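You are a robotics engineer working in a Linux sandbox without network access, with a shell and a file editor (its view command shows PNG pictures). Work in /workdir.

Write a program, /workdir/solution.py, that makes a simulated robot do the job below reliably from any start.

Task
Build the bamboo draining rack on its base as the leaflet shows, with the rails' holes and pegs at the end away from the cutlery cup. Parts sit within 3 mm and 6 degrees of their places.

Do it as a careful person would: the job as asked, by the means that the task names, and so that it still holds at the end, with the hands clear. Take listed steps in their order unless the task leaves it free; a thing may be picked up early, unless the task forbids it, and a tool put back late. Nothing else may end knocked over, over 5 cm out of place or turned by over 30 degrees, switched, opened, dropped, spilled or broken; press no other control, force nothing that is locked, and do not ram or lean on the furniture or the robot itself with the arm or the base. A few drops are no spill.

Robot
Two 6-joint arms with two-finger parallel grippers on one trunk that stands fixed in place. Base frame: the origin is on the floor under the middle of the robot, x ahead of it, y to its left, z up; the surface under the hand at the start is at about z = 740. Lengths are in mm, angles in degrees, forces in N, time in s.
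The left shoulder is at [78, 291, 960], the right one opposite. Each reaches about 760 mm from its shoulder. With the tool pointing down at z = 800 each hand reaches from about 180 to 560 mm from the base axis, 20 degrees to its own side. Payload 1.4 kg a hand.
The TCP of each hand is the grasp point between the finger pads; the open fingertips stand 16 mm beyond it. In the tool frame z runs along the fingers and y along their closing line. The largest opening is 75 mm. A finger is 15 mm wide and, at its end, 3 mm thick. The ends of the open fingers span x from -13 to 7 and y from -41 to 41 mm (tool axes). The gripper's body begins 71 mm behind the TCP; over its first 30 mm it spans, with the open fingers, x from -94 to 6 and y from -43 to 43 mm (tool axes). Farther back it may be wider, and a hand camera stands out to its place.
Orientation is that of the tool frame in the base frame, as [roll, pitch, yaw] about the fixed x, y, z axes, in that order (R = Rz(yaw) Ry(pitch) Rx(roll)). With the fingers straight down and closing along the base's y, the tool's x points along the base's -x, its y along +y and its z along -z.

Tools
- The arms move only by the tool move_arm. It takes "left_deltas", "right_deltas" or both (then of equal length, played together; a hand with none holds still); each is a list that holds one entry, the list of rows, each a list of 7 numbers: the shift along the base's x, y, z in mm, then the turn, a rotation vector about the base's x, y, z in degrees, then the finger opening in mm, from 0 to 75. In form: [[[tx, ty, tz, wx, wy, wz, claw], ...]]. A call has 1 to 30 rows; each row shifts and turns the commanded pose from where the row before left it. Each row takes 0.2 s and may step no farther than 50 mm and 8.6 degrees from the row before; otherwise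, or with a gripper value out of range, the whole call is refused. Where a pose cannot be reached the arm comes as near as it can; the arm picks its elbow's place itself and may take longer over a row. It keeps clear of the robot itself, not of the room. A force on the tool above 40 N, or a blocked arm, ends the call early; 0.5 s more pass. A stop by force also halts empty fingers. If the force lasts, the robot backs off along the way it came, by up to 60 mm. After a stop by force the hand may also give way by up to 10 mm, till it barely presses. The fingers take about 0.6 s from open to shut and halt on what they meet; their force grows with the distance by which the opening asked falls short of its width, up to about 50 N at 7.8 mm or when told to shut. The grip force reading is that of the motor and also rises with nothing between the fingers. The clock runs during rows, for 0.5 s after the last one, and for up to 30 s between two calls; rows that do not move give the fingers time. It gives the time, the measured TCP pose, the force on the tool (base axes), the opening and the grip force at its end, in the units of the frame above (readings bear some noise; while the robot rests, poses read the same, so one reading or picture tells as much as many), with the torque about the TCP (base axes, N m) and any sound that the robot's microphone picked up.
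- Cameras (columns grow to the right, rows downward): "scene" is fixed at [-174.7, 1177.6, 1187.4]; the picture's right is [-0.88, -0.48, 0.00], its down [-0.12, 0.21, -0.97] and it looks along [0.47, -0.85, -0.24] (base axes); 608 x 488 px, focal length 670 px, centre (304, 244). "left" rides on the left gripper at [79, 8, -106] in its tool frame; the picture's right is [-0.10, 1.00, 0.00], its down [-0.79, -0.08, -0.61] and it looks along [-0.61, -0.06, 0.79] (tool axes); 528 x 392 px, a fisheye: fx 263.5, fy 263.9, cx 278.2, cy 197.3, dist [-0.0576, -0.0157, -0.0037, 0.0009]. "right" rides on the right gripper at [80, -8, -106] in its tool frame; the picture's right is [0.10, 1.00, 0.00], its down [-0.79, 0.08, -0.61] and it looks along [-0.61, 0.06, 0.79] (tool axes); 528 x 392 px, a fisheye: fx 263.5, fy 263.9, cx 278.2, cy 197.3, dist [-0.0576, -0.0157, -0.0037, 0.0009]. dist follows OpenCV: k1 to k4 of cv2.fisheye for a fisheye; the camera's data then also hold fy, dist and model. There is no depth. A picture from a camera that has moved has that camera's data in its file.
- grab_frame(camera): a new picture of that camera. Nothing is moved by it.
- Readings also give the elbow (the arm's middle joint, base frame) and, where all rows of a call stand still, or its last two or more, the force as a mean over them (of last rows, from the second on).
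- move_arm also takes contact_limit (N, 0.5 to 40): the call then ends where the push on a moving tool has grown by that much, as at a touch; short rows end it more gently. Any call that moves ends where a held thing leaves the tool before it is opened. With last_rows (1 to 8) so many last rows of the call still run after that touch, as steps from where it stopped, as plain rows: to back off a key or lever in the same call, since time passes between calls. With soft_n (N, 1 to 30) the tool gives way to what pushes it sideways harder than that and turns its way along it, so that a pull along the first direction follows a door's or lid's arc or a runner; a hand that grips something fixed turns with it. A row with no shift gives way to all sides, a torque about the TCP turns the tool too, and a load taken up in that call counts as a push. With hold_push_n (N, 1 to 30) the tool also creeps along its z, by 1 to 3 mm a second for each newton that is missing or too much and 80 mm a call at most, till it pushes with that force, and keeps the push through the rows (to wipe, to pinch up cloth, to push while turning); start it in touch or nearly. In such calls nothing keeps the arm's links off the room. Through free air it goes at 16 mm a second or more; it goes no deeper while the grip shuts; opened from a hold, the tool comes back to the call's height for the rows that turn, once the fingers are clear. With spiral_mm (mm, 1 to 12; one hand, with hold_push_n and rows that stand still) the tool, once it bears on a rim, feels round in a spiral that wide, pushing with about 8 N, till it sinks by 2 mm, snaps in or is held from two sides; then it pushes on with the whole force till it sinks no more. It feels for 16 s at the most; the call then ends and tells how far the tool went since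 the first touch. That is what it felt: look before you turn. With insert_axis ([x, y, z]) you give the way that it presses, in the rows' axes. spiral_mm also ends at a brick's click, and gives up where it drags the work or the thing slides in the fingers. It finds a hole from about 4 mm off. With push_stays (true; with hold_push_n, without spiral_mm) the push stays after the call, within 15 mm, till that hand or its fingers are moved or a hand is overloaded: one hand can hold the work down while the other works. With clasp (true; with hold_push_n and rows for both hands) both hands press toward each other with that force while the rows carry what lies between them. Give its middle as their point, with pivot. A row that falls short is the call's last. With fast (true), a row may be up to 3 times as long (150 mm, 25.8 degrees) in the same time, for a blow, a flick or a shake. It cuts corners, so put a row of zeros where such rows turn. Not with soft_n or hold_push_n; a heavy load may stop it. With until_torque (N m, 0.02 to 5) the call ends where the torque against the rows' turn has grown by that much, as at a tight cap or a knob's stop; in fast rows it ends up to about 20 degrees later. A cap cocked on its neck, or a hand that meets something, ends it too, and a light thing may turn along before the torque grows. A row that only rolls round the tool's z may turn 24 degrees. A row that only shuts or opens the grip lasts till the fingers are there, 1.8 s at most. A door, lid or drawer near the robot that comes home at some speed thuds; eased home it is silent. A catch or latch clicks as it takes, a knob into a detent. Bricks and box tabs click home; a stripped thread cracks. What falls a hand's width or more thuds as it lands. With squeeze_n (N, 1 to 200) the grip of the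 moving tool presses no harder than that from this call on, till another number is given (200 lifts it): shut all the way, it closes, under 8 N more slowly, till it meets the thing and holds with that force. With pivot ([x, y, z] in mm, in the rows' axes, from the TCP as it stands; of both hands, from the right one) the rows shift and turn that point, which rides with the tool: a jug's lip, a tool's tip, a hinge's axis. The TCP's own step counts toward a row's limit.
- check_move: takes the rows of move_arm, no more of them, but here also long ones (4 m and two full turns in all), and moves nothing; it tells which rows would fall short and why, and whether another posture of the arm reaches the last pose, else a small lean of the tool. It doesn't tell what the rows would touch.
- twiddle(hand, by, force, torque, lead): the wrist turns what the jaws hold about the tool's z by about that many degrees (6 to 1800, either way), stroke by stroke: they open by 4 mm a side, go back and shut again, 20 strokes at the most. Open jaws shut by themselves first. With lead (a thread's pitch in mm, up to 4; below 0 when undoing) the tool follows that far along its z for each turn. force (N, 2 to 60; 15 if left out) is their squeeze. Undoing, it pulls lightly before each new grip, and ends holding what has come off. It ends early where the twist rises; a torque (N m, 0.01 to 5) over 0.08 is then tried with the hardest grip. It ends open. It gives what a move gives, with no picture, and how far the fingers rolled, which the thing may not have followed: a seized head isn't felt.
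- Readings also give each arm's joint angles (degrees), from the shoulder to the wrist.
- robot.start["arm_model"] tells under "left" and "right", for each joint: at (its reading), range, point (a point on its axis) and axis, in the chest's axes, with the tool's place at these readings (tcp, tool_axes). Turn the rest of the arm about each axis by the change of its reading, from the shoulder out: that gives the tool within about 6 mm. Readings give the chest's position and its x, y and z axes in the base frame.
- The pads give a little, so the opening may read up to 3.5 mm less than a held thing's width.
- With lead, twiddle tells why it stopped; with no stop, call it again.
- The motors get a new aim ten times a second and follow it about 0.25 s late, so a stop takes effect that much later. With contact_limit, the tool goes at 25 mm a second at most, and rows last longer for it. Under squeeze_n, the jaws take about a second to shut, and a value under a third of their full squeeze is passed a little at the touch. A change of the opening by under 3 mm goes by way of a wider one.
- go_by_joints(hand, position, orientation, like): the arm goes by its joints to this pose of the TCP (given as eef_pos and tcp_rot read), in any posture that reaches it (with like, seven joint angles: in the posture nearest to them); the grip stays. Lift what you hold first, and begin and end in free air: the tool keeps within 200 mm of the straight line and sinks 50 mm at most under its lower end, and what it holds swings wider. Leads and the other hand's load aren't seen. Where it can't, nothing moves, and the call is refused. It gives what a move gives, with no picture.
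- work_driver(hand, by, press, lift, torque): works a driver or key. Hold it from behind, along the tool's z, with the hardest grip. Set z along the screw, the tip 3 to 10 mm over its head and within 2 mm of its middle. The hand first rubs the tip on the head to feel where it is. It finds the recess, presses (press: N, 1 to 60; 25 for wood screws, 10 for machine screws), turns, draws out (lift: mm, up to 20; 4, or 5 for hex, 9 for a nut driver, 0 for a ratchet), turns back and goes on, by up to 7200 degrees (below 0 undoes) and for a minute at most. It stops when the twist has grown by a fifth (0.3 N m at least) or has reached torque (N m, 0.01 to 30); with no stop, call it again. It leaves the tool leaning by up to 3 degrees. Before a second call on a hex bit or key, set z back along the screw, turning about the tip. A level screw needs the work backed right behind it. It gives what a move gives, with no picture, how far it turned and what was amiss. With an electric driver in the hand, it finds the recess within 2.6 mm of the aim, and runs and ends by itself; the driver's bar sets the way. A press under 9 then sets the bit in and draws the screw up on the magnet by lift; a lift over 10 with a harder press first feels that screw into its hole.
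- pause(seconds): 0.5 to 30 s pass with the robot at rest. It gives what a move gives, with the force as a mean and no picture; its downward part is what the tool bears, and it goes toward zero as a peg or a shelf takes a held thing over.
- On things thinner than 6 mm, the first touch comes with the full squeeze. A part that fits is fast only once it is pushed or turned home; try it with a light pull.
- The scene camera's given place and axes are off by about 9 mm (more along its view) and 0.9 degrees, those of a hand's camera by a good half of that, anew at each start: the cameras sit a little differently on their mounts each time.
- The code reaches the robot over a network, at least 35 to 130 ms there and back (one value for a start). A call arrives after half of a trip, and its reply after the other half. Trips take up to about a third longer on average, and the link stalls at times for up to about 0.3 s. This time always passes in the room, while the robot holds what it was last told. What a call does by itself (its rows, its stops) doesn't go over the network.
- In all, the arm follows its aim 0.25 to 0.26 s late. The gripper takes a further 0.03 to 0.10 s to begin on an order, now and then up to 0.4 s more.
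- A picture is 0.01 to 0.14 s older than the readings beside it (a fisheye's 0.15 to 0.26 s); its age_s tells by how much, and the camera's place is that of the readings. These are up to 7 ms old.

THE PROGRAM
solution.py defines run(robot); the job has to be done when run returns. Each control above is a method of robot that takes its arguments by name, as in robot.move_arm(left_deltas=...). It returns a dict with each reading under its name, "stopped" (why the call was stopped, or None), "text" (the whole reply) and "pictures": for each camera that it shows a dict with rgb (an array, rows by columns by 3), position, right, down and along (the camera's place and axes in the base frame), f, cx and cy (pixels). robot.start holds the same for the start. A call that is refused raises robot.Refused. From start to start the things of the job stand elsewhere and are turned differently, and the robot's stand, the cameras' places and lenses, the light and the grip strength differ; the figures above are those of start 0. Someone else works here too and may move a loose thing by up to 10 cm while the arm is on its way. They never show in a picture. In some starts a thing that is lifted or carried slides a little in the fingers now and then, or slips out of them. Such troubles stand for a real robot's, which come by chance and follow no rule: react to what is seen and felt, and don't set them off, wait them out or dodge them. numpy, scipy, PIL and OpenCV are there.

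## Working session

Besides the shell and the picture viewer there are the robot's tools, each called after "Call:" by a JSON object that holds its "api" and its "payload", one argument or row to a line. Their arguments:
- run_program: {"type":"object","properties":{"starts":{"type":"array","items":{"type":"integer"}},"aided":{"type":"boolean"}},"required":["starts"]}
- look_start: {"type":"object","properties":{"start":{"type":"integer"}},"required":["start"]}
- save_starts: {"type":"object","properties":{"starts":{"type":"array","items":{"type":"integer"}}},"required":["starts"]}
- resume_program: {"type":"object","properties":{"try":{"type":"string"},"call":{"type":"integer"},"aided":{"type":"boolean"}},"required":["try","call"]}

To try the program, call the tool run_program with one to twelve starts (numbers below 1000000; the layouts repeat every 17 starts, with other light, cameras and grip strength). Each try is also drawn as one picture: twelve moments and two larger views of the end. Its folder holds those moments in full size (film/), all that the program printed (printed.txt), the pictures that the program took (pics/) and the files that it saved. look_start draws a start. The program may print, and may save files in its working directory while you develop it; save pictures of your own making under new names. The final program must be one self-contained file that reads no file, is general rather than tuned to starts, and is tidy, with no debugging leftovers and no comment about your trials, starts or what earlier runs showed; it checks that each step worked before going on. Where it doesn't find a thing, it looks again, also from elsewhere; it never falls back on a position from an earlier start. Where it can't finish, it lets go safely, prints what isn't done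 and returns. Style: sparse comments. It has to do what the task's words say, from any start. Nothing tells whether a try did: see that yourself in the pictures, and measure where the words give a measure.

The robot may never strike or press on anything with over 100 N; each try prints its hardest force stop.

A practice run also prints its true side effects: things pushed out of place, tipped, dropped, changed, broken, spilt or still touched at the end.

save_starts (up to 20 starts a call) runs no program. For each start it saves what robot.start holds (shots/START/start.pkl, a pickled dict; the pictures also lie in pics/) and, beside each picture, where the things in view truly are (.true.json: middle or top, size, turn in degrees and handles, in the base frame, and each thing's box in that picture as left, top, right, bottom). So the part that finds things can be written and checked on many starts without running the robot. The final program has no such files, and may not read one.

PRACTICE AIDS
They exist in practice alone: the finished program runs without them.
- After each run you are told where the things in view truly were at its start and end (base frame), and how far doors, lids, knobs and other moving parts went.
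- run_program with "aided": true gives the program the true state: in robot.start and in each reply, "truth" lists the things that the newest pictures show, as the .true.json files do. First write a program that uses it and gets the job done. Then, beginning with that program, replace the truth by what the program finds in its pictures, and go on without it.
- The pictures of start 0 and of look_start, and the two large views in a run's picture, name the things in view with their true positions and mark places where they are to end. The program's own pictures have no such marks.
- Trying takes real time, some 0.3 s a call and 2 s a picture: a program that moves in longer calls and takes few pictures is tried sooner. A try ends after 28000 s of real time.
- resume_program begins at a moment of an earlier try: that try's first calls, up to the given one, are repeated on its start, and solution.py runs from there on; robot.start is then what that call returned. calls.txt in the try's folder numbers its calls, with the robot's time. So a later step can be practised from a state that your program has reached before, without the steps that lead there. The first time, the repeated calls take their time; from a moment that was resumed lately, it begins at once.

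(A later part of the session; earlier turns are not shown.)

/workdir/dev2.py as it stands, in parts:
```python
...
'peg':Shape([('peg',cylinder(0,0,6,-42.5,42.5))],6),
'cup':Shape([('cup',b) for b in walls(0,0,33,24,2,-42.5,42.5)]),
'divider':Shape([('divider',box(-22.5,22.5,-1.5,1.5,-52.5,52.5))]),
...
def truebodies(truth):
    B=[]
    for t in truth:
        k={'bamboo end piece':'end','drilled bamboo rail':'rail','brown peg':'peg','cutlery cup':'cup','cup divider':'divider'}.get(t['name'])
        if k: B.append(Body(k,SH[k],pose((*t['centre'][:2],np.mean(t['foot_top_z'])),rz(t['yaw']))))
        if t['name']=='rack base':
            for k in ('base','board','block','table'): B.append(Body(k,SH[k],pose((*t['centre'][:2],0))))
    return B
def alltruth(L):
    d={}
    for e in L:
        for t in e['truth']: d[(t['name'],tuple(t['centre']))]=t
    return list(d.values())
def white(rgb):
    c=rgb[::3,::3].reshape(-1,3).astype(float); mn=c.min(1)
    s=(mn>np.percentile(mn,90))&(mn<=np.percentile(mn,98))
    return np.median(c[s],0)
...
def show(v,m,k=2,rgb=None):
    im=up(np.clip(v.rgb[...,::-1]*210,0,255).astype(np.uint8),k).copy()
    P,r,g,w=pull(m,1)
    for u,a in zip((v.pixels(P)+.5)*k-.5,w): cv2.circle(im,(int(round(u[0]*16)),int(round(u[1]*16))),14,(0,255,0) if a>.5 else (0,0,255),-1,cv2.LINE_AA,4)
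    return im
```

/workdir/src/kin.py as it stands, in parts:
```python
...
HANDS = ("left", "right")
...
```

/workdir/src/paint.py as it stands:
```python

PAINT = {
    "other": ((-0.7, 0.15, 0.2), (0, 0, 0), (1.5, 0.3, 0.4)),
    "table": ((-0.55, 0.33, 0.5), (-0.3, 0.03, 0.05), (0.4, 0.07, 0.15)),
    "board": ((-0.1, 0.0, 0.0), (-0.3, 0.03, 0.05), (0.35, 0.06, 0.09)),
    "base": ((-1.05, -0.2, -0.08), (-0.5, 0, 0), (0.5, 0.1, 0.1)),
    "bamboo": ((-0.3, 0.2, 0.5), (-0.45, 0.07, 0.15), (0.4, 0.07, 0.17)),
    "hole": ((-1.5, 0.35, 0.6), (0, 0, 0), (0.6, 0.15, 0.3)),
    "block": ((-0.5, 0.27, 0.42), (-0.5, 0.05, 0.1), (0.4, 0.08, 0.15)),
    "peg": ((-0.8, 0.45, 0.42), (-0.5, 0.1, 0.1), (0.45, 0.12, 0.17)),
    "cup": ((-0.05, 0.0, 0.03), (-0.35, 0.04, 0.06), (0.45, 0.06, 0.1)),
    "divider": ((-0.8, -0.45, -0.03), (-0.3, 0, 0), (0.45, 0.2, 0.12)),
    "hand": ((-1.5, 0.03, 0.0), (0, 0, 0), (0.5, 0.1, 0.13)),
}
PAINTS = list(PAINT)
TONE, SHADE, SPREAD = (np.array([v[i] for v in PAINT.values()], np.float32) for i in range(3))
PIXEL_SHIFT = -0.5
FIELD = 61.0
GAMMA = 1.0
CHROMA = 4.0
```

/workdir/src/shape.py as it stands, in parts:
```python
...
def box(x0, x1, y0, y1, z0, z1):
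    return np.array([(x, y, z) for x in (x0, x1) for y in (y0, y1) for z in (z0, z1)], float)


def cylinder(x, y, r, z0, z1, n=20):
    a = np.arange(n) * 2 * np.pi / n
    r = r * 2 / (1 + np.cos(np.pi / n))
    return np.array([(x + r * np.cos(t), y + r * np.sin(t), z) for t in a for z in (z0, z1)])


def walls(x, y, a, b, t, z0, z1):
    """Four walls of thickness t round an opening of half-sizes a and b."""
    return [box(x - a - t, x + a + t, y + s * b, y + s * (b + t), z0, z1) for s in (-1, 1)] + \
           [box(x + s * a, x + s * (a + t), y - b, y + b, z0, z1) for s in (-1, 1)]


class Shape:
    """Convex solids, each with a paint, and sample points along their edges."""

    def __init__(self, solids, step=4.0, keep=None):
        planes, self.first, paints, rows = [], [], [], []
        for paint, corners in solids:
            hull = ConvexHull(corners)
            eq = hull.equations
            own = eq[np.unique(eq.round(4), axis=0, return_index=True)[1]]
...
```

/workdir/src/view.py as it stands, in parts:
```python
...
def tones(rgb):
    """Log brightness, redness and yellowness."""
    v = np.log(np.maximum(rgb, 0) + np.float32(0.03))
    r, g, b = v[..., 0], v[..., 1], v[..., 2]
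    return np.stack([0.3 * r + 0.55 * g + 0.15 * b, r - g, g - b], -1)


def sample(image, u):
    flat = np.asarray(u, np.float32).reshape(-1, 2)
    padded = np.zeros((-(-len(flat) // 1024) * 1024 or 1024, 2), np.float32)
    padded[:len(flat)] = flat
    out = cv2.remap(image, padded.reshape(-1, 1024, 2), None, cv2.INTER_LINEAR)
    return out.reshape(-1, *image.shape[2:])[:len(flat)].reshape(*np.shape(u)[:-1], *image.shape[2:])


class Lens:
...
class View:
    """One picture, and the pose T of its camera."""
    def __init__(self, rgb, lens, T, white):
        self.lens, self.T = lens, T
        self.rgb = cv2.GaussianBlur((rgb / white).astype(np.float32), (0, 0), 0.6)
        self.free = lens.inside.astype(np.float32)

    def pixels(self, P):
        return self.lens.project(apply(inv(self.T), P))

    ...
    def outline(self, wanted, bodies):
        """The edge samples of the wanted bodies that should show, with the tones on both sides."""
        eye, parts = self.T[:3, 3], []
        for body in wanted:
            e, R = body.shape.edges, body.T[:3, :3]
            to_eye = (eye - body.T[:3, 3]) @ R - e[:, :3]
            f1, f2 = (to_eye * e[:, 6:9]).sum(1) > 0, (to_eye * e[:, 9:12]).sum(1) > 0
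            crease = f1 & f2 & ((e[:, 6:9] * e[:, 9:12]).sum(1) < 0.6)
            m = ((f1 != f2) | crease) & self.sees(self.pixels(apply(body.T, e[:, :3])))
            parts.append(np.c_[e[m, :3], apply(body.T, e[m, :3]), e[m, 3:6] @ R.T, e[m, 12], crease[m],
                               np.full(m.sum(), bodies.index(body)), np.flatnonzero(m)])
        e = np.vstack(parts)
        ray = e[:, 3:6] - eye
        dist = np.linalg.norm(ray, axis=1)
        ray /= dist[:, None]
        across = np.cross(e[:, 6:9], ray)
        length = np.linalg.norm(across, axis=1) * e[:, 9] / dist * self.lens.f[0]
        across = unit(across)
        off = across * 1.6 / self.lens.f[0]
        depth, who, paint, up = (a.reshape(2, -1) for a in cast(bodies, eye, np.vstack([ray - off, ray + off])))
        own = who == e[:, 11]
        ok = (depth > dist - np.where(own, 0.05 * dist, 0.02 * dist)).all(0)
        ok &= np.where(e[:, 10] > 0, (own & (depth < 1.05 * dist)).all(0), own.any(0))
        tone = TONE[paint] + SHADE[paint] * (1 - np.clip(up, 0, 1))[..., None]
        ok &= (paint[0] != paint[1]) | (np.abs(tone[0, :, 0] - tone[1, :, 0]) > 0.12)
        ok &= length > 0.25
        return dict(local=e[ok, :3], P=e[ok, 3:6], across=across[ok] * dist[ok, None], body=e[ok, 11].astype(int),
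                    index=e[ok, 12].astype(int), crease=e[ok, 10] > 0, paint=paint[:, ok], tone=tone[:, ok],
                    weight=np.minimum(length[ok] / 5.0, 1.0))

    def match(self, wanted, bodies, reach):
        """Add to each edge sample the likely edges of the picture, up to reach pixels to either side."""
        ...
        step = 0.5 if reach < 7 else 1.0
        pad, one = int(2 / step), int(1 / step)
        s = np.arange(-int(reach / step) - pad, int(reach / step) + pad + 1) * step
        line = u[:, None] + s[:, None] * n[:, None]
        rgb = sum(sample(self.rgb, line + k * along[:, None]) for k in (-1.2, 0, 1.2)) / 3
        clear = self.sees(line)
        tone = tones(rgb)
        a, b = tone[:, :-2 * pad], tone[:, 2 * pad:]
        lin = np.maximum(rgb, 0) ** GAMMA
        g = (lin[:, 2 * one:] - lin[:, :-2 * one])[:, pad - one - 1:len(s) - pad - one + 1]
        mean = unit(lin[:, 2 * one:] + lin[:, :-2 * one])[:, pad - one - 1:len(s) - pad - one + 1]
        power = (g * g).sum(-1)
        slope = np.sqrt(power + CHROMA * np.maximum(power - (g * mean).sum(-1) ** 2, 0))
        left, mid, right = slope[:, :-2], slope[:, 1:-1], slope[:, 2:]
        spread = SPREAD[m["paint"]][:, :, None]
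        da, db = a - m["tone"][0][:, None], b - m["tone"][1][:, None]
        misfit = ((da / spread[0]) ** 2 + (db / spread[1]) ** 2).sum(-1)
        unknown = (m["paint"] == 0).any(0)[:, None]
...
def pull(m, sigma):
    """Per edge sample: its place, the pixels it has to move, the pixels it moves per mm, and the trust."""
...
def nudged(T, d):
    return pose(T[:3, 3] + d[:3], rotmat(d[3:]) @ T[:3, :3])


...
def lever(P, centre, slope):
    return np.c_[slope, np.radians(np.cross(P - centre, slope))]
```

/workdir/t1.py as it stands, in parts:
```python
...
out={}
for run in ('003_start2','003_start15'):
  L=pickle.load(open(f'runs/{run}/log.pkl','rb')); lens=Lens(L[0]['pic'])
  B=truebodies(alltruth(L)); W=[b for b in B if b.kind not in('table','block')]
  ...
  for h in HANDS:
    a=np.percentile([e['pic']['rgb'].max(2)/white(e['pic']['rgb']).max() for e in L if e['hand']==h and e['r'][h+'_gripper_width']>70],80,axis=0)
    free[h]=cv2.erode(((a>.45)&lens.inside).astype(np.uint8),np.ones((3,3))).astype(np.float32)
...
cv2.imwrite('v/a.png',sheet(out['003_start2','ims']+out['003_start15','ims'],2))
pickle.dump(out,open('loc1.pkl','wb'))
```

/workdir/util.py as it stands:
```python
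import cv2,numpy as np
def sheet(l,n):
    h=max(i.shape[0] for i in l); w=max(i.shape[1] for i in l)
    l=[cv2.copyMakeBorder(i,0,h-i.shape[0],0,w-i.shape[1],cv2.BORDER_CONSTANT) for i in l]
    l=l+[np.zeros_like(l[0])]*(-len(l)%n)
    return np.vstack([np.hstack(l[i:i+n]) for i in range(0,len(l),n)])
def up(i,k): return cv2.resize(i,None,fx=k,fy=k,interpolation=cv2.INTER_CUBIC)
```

View /workdir/v/a.png

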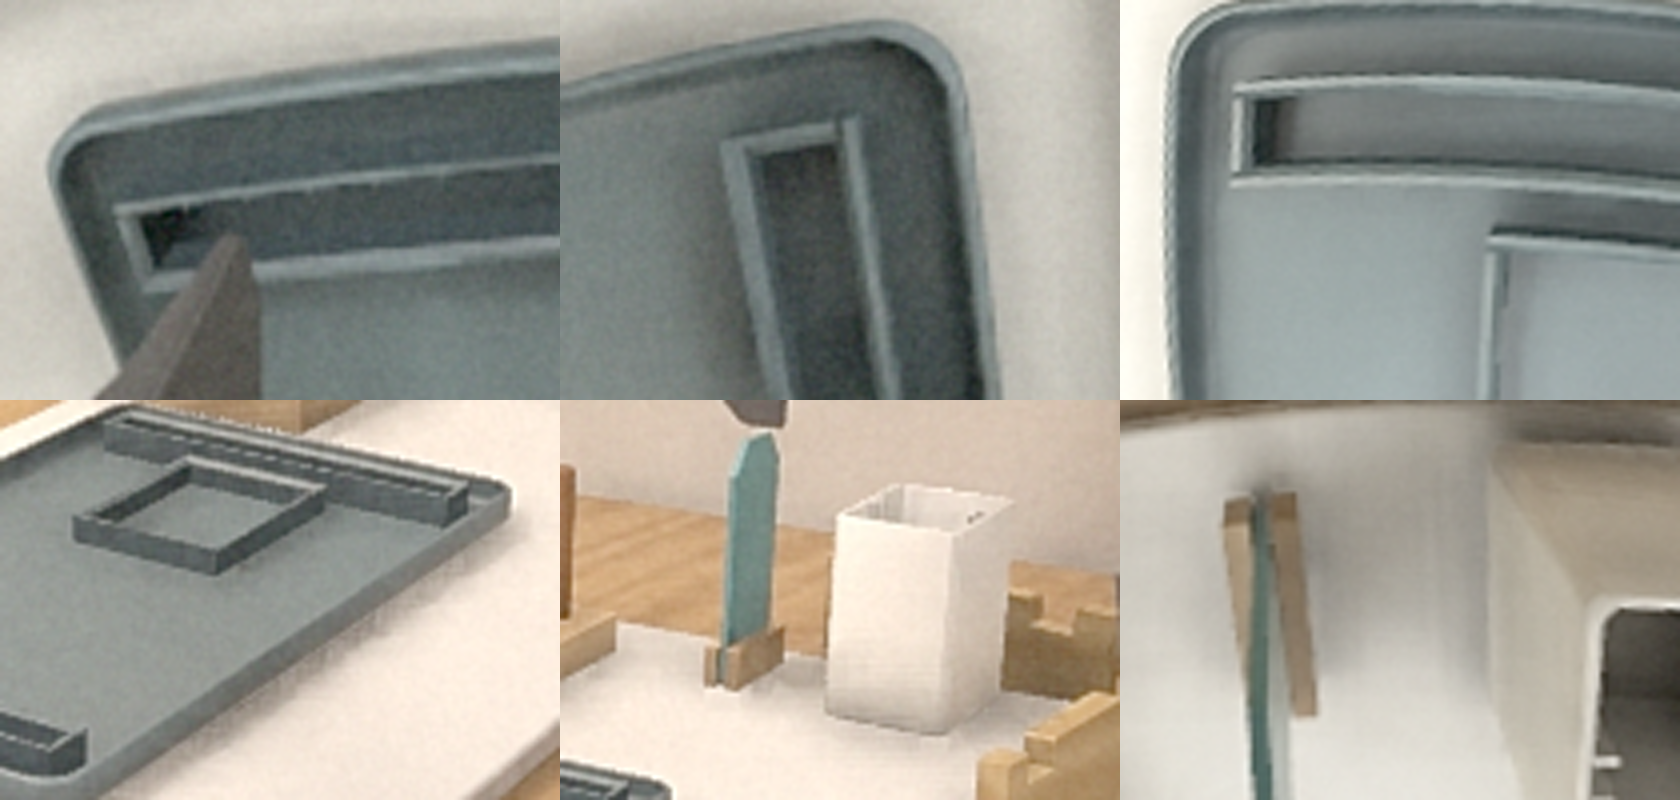

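```bash
cd /workdir; cat > geo.py <<'E'
G=dict(bx=87.5,by=150,rimz=761,rimt=3,floor=756,sy=125,sa=71,sb=7,st=3,sz=767,ky=-68,ka=27,kb=36,kz=766,
 k0=25,k1=120,k2=-325,k3=-185,kh=770,c0=2.3,c1=8,cl=22.5,ch=770,n=42,nw=10.8,nd=12,hr=6.7,h1=45,h2=90,h0=0,rn=125,rw=6.8,rd=8,
 t0=-205,t1=-620,t2=630,pr=6,ph=42.5,b0=-170,b1=130,b2=370,ca=35,cb=26,ct=2,cr=3,cw=2,cd=19.5,dc=12,dh=12,dw=22.5,rl=140,rt=10,el=70,et=6,cz=42.5)
def build(g):
    g=type('o',(),g)
    S={}
    S['end']=Shape([('bamboo',box(-g.el,g.el,-g.et,g.et,-22.5,22.5-g.nd))]+[('bamboo',box(a,b,-g.et,g.et,22.5-g.nd,22.5)) for a,b in((-g.el,-g.n-g.nw),(-g.n+g.nw,g.n-g.nw),(g.n+g.nw,g.el))],4.03)
    S['rail']=Shape([('bamboo',box(-g.rl,g.rl,-g.rt,g.rt,-16+g.rd,16))]+[('bamboo',box(a,b,-g.rt,g.rt,-16,-16+g.rd)) for a,b in((-g.rl,-g.rn-g.rw),(-g.rn+g.rw,g.rn-g.rw),(g.rn+g.rw,g.rl))]+[('hole',cylinder(-x,0,g.hr,10,16.02)) for x in(g.h0,g.h1,g.h2)],4.03,lambda P:(np.abs(P[:,1])>9)|(P[:,2]>15.9)|(np.abs(P[:,0])>110))
    S['peg']=Shape([('peg',cylinder(0,0,g.pr,-42.5,g.ph))],6.03)
    S['cup']=Shape([('cup',b) for b in walls(0,0,g.ca-g.ct,g.cb-g.ct,g.ct,-42.5,g.cz)]+[('inside',b) for b in walls(0,0,g.ca-g.ct-.05,g.cb-g.ct-.05,.04,-42,g.cz-.1)+[box(-32,32,-23,23,-42,-40)]]+[('cup',box(s*g.cr,s*(g.cr+g.cw),t*g.cd,t*(g.cb-g.ct),-40,g.cz)) for s in(-1,1) for t in(-1,1)][:0],4.03,lambda P:(np.abs(P[:,0])<30)|(np.abs(P[:,1])<21))
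    S['divider']=Shape([('divider',np.array([(s*x,y,z) for s in(-1,1) for y in(-1.5,1.5) for x,z in((g.dw,-52.5),(g.dw,52.5-g.dh),(g.dc,52.5))]))],4.03)
    S['base']=Shape([('base',box(-g.bx+10,g.bx-10,-108,108,752,g.floor))]+[('shade',box(-g.bx+g.rimt,g.bx-g.rimt,-g.by+g.rimt,g.by-g.rimt,752,g.floor-.1))]+[('base',b) for b in walls(0,0,g.bx-g.rimt,g.by-g.rimt,g.rimt,752,g.rimz)+walls(0,g.sy,g.sa,g.sb,g.st,755,g.sz)+walls(0,-g.sy,g.sa,g.sb,g.st,755,g.sz)+walls(0,g.ky,g.ka,g.kb,g.st,755,g.kz)],6.03,lambda P:(np.abs(P[:,0])<76)|(np.abs(P[:,1])<138))
    S['board']=Shape([('board',box(g.b0,g.b1,-g.b2,g.b2,740,752))],8.03)
    S['block']=Shape([('block',box(g.k0,g.k1,g.k2,g.k3,752,g.kh))]+[('block',box(-35+s*g.c0,-35+s*g.c1,-325-g.cl,-325+g.cl,752,g.ch)) for s in(-1,1)],5.03)
    S['table']=Shape([('table',box(g.t0,600,g.t1,g.t2,710,740))],15.03,lambda P:(P[:,2]>739)&(P[:,0]<150))
    return S
E
cat > ba.py <<'E'
exec(open('dev2.py').read()); exec(open('geo.py').read())
import sys
from scipy.spatial import cKDTree
for a in sys.argv[1:]: exec(a)
o=pickle.load(open('loc1.pkl','rb'))
runs=[]
for run in ('003_start2','003_start15'):
    L=pickle.load(open(f'runs/{run}/log.pkl','rb')); lens={h:Lens(L[0]['pic']) for h in HANDS}
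    V=[]
    for i,e in enumerate(L):
        h=e['hand']
        if e['r'][h+'_gripper_width']<70: continue
        v=View(e['pic']['rgb'],lens[h],o[run,i][0],white(e['pic']['rgb'])); v.free=o[run][h]; v.e=e; v.i=i; v.run=run; V.append(v)
    runs.append((V,truebodies(alltruth(L)),lens))
keys=list(G); G0=dict(G)
fixed={'b0':.01,'b1':.01,'b2':.01,'floor':.01}
lenses=[l for _,_,ln in runs for l in ln.values()]
loose=[b for _,B,_ in runs for b in B if b.kind in('end','divider')]
views=[v for V,_,_ in runs for v in V]
nG=len(keys); nL=4*len(lenses); nB=6*len(loose); N=nG+nL+nB+6*len(views)
for it,(reach,s) in enumerate([(6,2.5),(6,2),(5,1.5),(4,1.2),(4,1),(3,1),(3,.8),(3,.8),(3,.8),(3,.8),(3,.8),(3,.8)]):
    S=build(G); 
    dS={k:np.zeros((len(S[k].edges),3,nG)) for k in S}
    for j,key in enumerate(keys):
        S2=build({**G,key:G[key]+.004})
        for k in S:
            f=lambda e:np.c_[e[:,:3],e[:,6:9]+e[:,9:12]]
            d,i=cKDTree(f(S2[k].edges)).query(f(S[k].edges)); dS[k][:,:,j]=(S2[k].edges[i,:3]-S[k].edges[:,:3])*(d<.02)[:,None]/.004
    H=np.zeros((N,N)); y=np.zeros(N); tot=np.zeros(3); stat={}
    for V,B,_ in runs:
        for b in B: b.shape=S[b.kind]
        for v in V:
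            m=v.match(B,B,reach); v.m=m; P,r,g,w=pull(m,s); w=w*m['weight']; J=np.zeros((len(P),N))
            c=nG+nL+nB+6*views.index(v); J[:,c:c+6]=-lever(P,v.T[:3,3],g)
            u=v.pixels(P)-v.lens.c; un=(u*m['n']).sum(1); c=nG+4*lenses.index(v.lens)
            J[:,c:c+4]=np.c_[m['n'],un/263,un*(u*u).sum(1)/263**3]
            for k,b in enumerate(B):
                q=m['body']==k
                J[q,:nG]=np.einsum('ni,nij->nj',g[q]@b.T[:3,:3],dS[b.kind][m['index'][q]])
                if b in loose: c=nG+nL+6*loose.index(b); J[q,c:c+6]=lever(P[q],b.T[:3,3],g[q])
                stat[b.kind]=stat.get(b.kind,0)+np.array([m['weight'][q].sum(),w[q].sum(),(w*r*r)[q].sum()])
            nz=np.flatnonzero(np.abs(J).sum(0)); J=J[:,nz]
            H[np.ix_(nz,nz)]+=J.T@(J*w[:,None]); y[nz]+=J.T@(w*r); tot+=[m['weight'].sum(),w.sum(),(w*r*r).sum()]
    pw=np.array([1/fixed.get(k,3)**2 for k in keys]); H[range(nG),range(nG)]+=pw; y[:nG]-=pw*[G[k]-G0[k] for k in keys]
    H[range(N),range(N)]+=.05
    d=np.linalg.solve(H,y)*1.3
    for j,k in enumerate(keys): G[k]+=d[j]
    for j,l in enumerate(lenses): x=d[nG+4*j:][:4]; l.c=l.c+x[:2]; l.f=l.f*(1+x[2]/263); l.k[0]+=x[3]/263
    for j,b in enumerate(loose): b.T=nudged(b.T,d[nG+nL+6*j:][:6])
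    for j,v in enumerate(views): v.T=nudged(v.T,d[nG+nL+nB+6*j:][:6]); c=nG+nL+nB+6*j; v.H=H[c:c+6,c:c+6]
print(it,tot[1]/tot[0],np.sqrt(tot[2]/tot[1]))
print({k:round(float(x),2) for k,x in G.items()})
for l in lenses: print(l.c,l.f,round(l.k[0],4))
print({k:(round(float(x[1]/x[0]),2),round(float(np.sqrt(x[2]/x[1])),2)) for k,x in stat.items()})
pickle.dump(dict(G=G,T={(v.run,v.i):(v.T,v.H) for v in views}),open('loc2.pkl','wb'))
D={}
for v in views:
    m=v.m; P,r,g,w=pull(m,1); u=v.pixels(P)
    for k in(0,1):
        t=tones(sample(v.rgb,u+(2*k-1)*2*m['n'])); top=np.abs(m['tone'][k,:,0]-TONE[m['paint'][k],0])<.05
        for p in range(len(PAINTS)):
            for tp in(0,1): D.setdefault((PAINTS[p],tp),[]).append(t[(m['paint'][k]==p)&(top==tp)&(m['weight']>.5)])
for k,x in D.items():
    x=np.vstack(x)
    if len(x)>20: print(k,len(x),np.median(x,0),(np.percentile(x,90,0)-np.percentile(x,10,0))/2.56)
cv2.imwrite('v/a.png',sheet([show(v,v.m,1.8)[:520] for v in views if v.run=='003_start2' and v.i in(8,36,44,49)],2))
E
python3 - <<'E'
s=open('src/paint.py').read()
s=s.replace('''    "bamboo"''','''    "shade": ((-1.4, -0.15, -0.06), (0, 0, 0), (0.5, 0.1, 0.1)),
    "inside": ((-0.6, 0.05, 0.1), (0, 0, 0), (0.45, 0.06, 0.1)),
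    "bamboo"''')
open('src/paint.py','w').write(s)
E
time python3 ba.py
```

```text
11 0.5672792341061322 0.4135585138596726
{'bx': 86.92, 'by': 148.96, 'rimz': 765.66, 'rimt': 1.62, 'floor': 756.0, 'sy': 124.84, 'sa': 73.59, 'sb': 8.02, 'st': 0.04, 'sz': 765.63, 'ky': -67.86, 'ka': 28.61, 'kb': 37.43, 'kz': 763.82, 'k0': 25.63, 'k1': 121.01, 'k2': -325.3, 'k3': -185.52, 'kh': 769.85, 'c0': 2.07, 'c1': 7.75, 'cl': 24.6, 'ch': 770.41, 'n': 42.06, 'nw': 10.72, 'nd': 12.27, 'hr': 6.3, 'h1': 45.58, 'h2': 90.6, 'h0': 0.49, 'rn': 125.46, 'rw': 8.27, 'rd': 2.04, 't0': -209.16, 't1': -624.82, 't2': 624.97, 'pr': 5.76, 'ph': 42.48, 'b0': -169.97, 'b1': 129.97, 'b2': 369.99, 'ca': 34.68, 'cb': 25.74, 'ct': 2.46, 'cr': 3.0, 'cw': 2.0, 'cd': 19.5, 'dc': 11.95, 'dh': 13.06, 'dw': 22.35, 'rl': 140.39, 'rt': 9.91, 'el': 69.94, 'et': 5.92, 'cz': 43.1}
[277.97 197.51] [264.43 264.83] -0.0605
[278.42 197.64] [263.51 263.91] -0.0575
[277.82 197.62] [264.75 265.15] -0.0611
[278.94 197.39] [263.54 263.94] -0.0583
{'end': (0.55, 0.39), 'rail': (0.63, 0.31), 'peg': (0.64, 0.35), 'cup': (0.52, 0.4), 'divider': (0.61, 0.27), 'base': (0.54, 0.55), 'board': (0.54, 0.37), 'block': (0.46, 0.32), 'table': (0.63, 0.36)}
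('other', 1) 3216 [-0.54  0.08  0.09] [0.43 0.06 0.08]
('table', 0) 169 [-0.87  0.24  0.34] [0.16 0.03 0.07]
('table', 1) 15644 [-0.55  0.22  0.34] [0.34 0.04 0.08]
('board', 0) 1198 [-0.87  0.09  0.13] [0.35 0.05 0.09]
('board', 1) 25455 [-0.16  0.01  0.01] [0.29 0.02 0.02]
('base', 0) 17286 [-1.39 -0.17 -0.04] [0.43 0.08 0.04]
('base', 1) 6772 [-0.77 -0.13 -0.05] [0.24 0.03 0.02]
('shade', 1) 8269 [-0.96 -0.14 -0.05] [0.27 0.03 0.02]
('inside', 1) 1870 [-0.53  0.01  0.04] [0.5  0.02 0.04]
('bamboo', 0) 11377 [-0.78  0.2   0.4 ] [0.24 0.04 0.08]
('bamboo', 1) 11589 [-0.19  0.16  0.32] [0.16 0.03 0.06]
('hole', 1) 1021 [-1.47  0.29  0.6 ] [0.62 0.1  0.19]
('block', 0) 3652 [-0.84  0.17  0.27] [0.25 0.03 0.06]
('block', 1) 5429 [-0.41  0.18  0.29] [0.23 0.03 0.05]
('peg', 0) 4987 [-1.22  0.39  0.5 ] [0.21 0.04 0.09]
('peg', 1) 193 [-0.9   0.34  0.35] [0.22 0.04 0.08]
('cup', 0) 832 [-0.37  0.01  0.02] [0.28 0.02 0.04]
('cup', 1) 2510 [-0.04  0.01  0.01] [0.18 0.03 0.03]
('divider', 0) 1270 [-0.91 -0.31 -0.02] [0.24 0.12 0.05]
('divider', 1) 243 [-0.63 -0.34 -0.04] [0.23 0.18 0.06]
real	1m29.929s
user	2m56.772s
sys	0m0.546s
```

View /workdir/v/a.png

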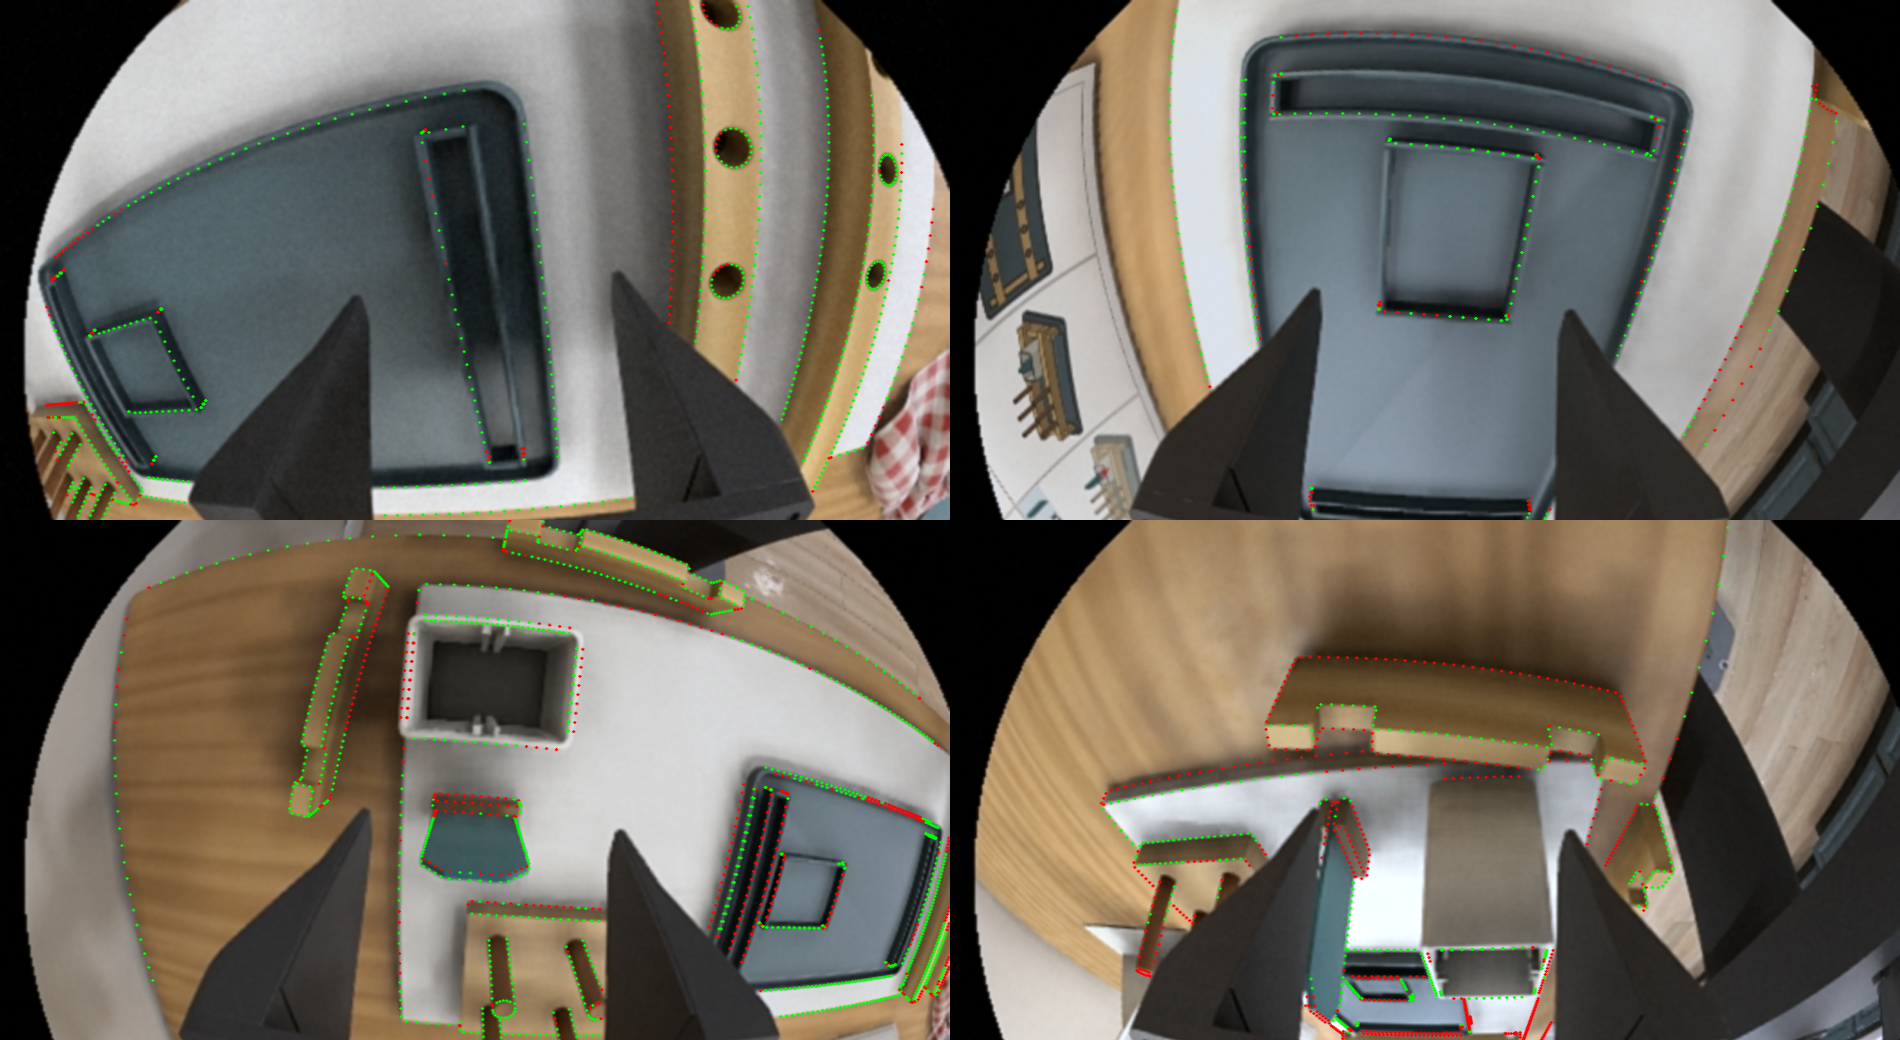

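```bash
cd /workdir; python3 - <<'E'
s=open('src/view.py').read()
s=s.replace('v = np.log(np.maximum(rgb, 0) + np.float32(0.03))','v = np.log(np.maximum(rgb, 0) + np.float32(0.08 ** GAMMA)) / np.float32(GAMMA)')
s=s.replace('cv2.GaussianBlur((rgb / white).astype(np.float32), (0, 0), 0.6)','cv2.GaussianBlur((rgb / white).astype(np.float32) ** GAMMA, (0, 0), 0.6)')
s=s.replace('        lin = np.maximum(rgb, 0) ** GAMMA\n','').replace('lin[','rgb[')
s=s.replace('.sum(1) < 0.6)','.sum(1) < 0.88)')
open('src/view.py','w').write(s)
open('src/paint.py','w').write('''
PAINT = {
    "other": ((-0.7, 0.09, 0.1), (0, 0, 0), (1.0, 0.15, 0.2)),
    "table": ((-0.6, 0.24, 0.38), (-0.35, 0.02, 0.0), (0.4, 0.06, 0.11)),
    "board": ((-0.2, 0.01, 0.01), (-0.65, 0.08, 0.12), (0.35, 0.05, 0.07)),
    "base": ((-0.85, -0.14, -0.05), (-0.65, -0.04, 0), (0.4, 0.07, 0.06)),
    "shade": ((-1.1, -0.15, -0.05), (0, 0, 0), (0.45, 0.06, 0.06)),
    "inside": ((-0.6, 0.02, 0.05), (0, 0, 0), (0.5, 0.05, 0.07)),
    "bamboo": ((-0.23, 0.17, 0.35), (-0.6, 0.05, 0.1), (0.3, 0.06, 0.11)),
    "hole": ((-1.6, 0.3, 0.55), (0, 0, 0), (0.6, 0.13, 0.3)),
    "block": ((-0.45, 0.19, 0.32), (-0.45, 0.0, 0.0), (0.3, 0.06, 0.1)),
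    "peg": ((-0.95, 0.37, 0.4), (-0.35, 0.05, 0.14), (0.3, 0.08, 0.14)),
    "cup": ((-0.07, 0.01, 0.01), (-0.4, 0.02, 0.03), (0.35, 0.05, 0.07)),
    "divider": ((-0.7, -0.36, -0.04), (-0.3, 0, 0), (0.3, 0.16, 0.08)),
    "hand": ((-1.6, 0.03, 0.0), (0, 0, 0), (0.5, 0.08, 0.1)),
}
PAINTS = list(PAINT)
TONE, SHADE, SPREAD = (np.array([v[i] for v in PAINT.values()], np.float32) for i in range(3))
PIXEL_SHIFT = 0.0
FIELD = 61.0
GAMMA = 2.2
CHROMA = 4.0
''')
s=open('src/shape.py').read()
a=s.index('def walls'); b=s.index('class Shape')
s=s[:a]+'''def walls(x, y, a, b, section):
    """Four walls round an opening of half-sizes a and b; section lists (outward, z) corners."""
    t = max(o for o, _ in section)
    return [np.array([(x + e * (a + t), y + s * (b + o), z) if long else (x + s * (a + o), y + e * (b + t), z)
                      for e in (-1, 1) for o, z in section]) for s in (-1, 1) for long in (True, False)]


'''+s[b:]
open('src/shape.py','w').write(s)
s=open('geo.py').read()
s=s.replace("def build(g):","sq=lambda t,a,b:[(0,a),(t,a),(t,b),(0,b)]\nwd=lambda t,a,b:[(0,755),(t,755),(t,b),(t-.6,b),(0,a)]\nG.update(rimz=765,sz=768,sc=765,kz=766,kc=763,t0=-209,t1=-625,t2=625,cl=25,c0=2,rimb=1.)\ndef build(g):")
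s=s.replace("g.ct,-42.5,g.cz)","sq(g.ct,-42.5,g.cz))").replace(".04,-42,g.cz-.1)","sq(.04,-42,g.cz-.1))").replace("g.rimt,752,g.rimz)","sq(g.rimt,752,g.rimz))").replace("g.st,755,g.sz)","wd(g.st,g.sc,g.sz))").replace("g.st,755,g.kz)","wd(g.st,g.kc,g.kz))")
open('geo.py','w').write(s)
s=open('dev2.py').read()
s=s.replace("walls(0,0,33,24,2,-42.5,42.5)","[box(-35,35,-26,26,-42.5,42.5)]").replace("v.rgb[...,::-1]*210","v.rgb[...,::-1]**(1/GAMMA)*210")
s="import os; os.environ['OPENBLAS_NUM_THREADS']='1'\n"+s+"cv2.setNumThreads(1)\n"
open('dev2.py','w').write(s)
s=open('ba.py').read()
s=s.replace("H[range(N),range(N)]+=.05","H[range(N),range(N)]+=.05; H[range(nG,nG+nL),range(nG,nG+nL)]+=1e6").replace("'floor':.01","'floor':.01,'rd':.1")
open('ba.py','w').write(s)
E
(python3 ba.py GAMMA=1.0 | head -7 > /tmp/o1 &  sleep 3; python3 ba.py GAMMA=2.2 > /tmp/o2; wait); sed -n '1,2p;7p' /tmp/o1;  sed -n '1,2p;7,$p' /tmp/o2
```

```text
11 0.6511132226621482 0.41534100804514296
{'bx': 87.05, 'by': 149.46, 'rimz': 765.5, 'rimt': 1.96, 'floor': 756.0, 'sy': 125.05, 'sa': 73.18, 'sb': 8.02, 'st': 0.25, 'sz': 765.24, 'ky': -67.96, 'ka': 28.48, 'kb': 37.24, 'kz': 763.54, 'k0': 25.6, 'k1': 120.93, 'k2': -325.3, 'k3': -185.49, 'kh': 769.77, 'c0': 2.1, 'c1': 7.71, 'cl': 24.64, 'ch': 770.24, 'n': 42.05, 'nw': 10.73, 'nd': 12.26, 'hr': 6.32, 'h1': 45.43, 'h2': 90.43, 'h0': 0.36, 'rn': 125.78, 'rw': 7.39, 'rd': 7.98, 't0': -209.16, 't1': -624.9, 't2': 624.27, 'pr': 5.78, 'ph': 42.34, 'b0': -169.95, 'b1': 129.97, 'b2': 369.98, 'ca': 34.75, 'cb': 25.77, 'ct': 2.49, 'cr': 3.0, 'cw': 2.0, 'cd': 19.5, 'dc': 12.03, 'dh': 13.19, 'dw': 22.38, 'rl': 140.28, 'rt': 9.9, 'el': 69.94, 'et': 5.9, 'cz': 42.97, 'sc': 764.97, 'kc': 763.05, 'rimb': 1.0}
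{'end': (0.64, 0.4), 'rail': (0.71, 0.31), 'peg': (0.65, 0.33), 'cup': (0.56, 0.4), 'divider': (0.64, 0.28), 'base': (0.6, 0.53), 'board': (0.68, 0.38), 'block': (0.69, 0.31), 'table': (0.74, 0.37)}
11 0.6673437143537554 0.4222623647832788
{'bx': 87.12, 'by': 149.6, 'rimz': 766.12, 'rimt': 1.68, 'floor': 756.0, 'sy': 124.73, 'sa': 73.65, 'sb': 8.4, 'st': 0.07, 'sz': 766.0, 'ky': -67.9, 'ka': 29.21, 'kb': 37.79, 'kz': 764.64, 'k0': 25.57, 'k1': 120.8, 'k2': -325.42, 'k3': -185.41, 'kh': 770.18, 'c0': 2.2, 'c1': 7.8, 'cl': 24.78, 'ch': 770.63, 'n': 42.12, 'nw': 10.82, 'nd': 12.27, 'hr': 6.7, 'h1': 45.6, 'h2': 90.65, 'h0': 0.44, 'rn': 125.95, 'rw': 7.27, 'rd': 7.98, 't0': -209.22, 't1': -625.82, 't2': 624.19, 'pr': 5.94, 'ph': 42.8, 'b0': -169.95, 'b1': 129.96, 'b2': 369.98, 'ca': 34.7, 'cb': 25.75, 'ct': 2.33, 'cr': 3.0, 'cw': 2.0, 'cd': 19.5, 'dc': 12.11, 'dh': 13.35, 'dw': 22.66, 'rl': 140.57, 'rt': 9.97, 'el': 70.03, 'et': 5.92, 'cz': 43.11, 'sc': 765.9, 'kc': 763.4, 'rimb': 1.0}
{'end': (0.64, 0.41), 'rail': (0.74, 0.3), 'peg': (0.72, 0.36), 'cup': (0.6, 0.41), 'divider': (0.65, 0.27), 'base': (0.6, 0.55), 'board': (0.68, 0.44), 'block': (0.71, 0.31), 'table': (0.76, 0.4)}
('other', 1) 3223 [-0.58  0.09  0.09] [0.42 0.05 0.07]
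('table', 0) 167 [-0.92  0.25  0.36] [0.17 0.03 0.07]
('table', 1) 15603 [-0.59  0.23  0.35] [0.35 0.04 0.09]
('board', 0) 1194 [-0.89  0.08  0.11] [0.38 0.05 0.09]
('board', 1) 25556 [-0.18  0.01  0.01] [0.3  0.02 0.02]
('base', 0) 16473 [-1.3  -0.14 -0.04] [0.39 0.06 0.03]
('base', 1) 7225 [-0.79 -0.13 -0.05] [0.22 0.03 0.02]
('shade', 1) 7672 [-1.02 -0.14 -0.05] [0.26 0.03 0.02]
('inside', 1) 1934 [-0.56  0.01  0.04] [0.48 0.02 0.04]
('bamboo', 0) 11333 [-0.84  0.21  0.41] [0.24 0.04 0.08]
('bamboo', 1) 11742 [-0.22  0.16  0.33] [0.16 0.03 0.06]
('hole', 1) 1202 [-1.38  0.26  0.47] [0.41 0.05 0.12]
('block', 0) 3651 [-0.89  0.17  0.26] [0.26 0.04 0.06]
('block', 1) 5388 [-0.44  0.19  0.3 ] [0.24 0.03 0.05]
('peg', 0) 4945 [-1.27  0.4   0.48] [0.21 0.05 0.07]
('peg', 1) 207 [-0.96  0.35  0.36] [0.23 0.04 0.08]
('cup', 0) 901 [-0.41  0.01  0.02] [0.29 0.03 0.04]
('cup', 1) 2555 [-0.06  0.01  0.01] [0.18 0.03 0.03]
('divider', 0) 1306 [-0.96 -0.3  -0.02] [0.26 0.13 0.05]
('divider', 1) 245 [-0.67 -0.34 -0.04] [0.24 0.19 0.07]
```

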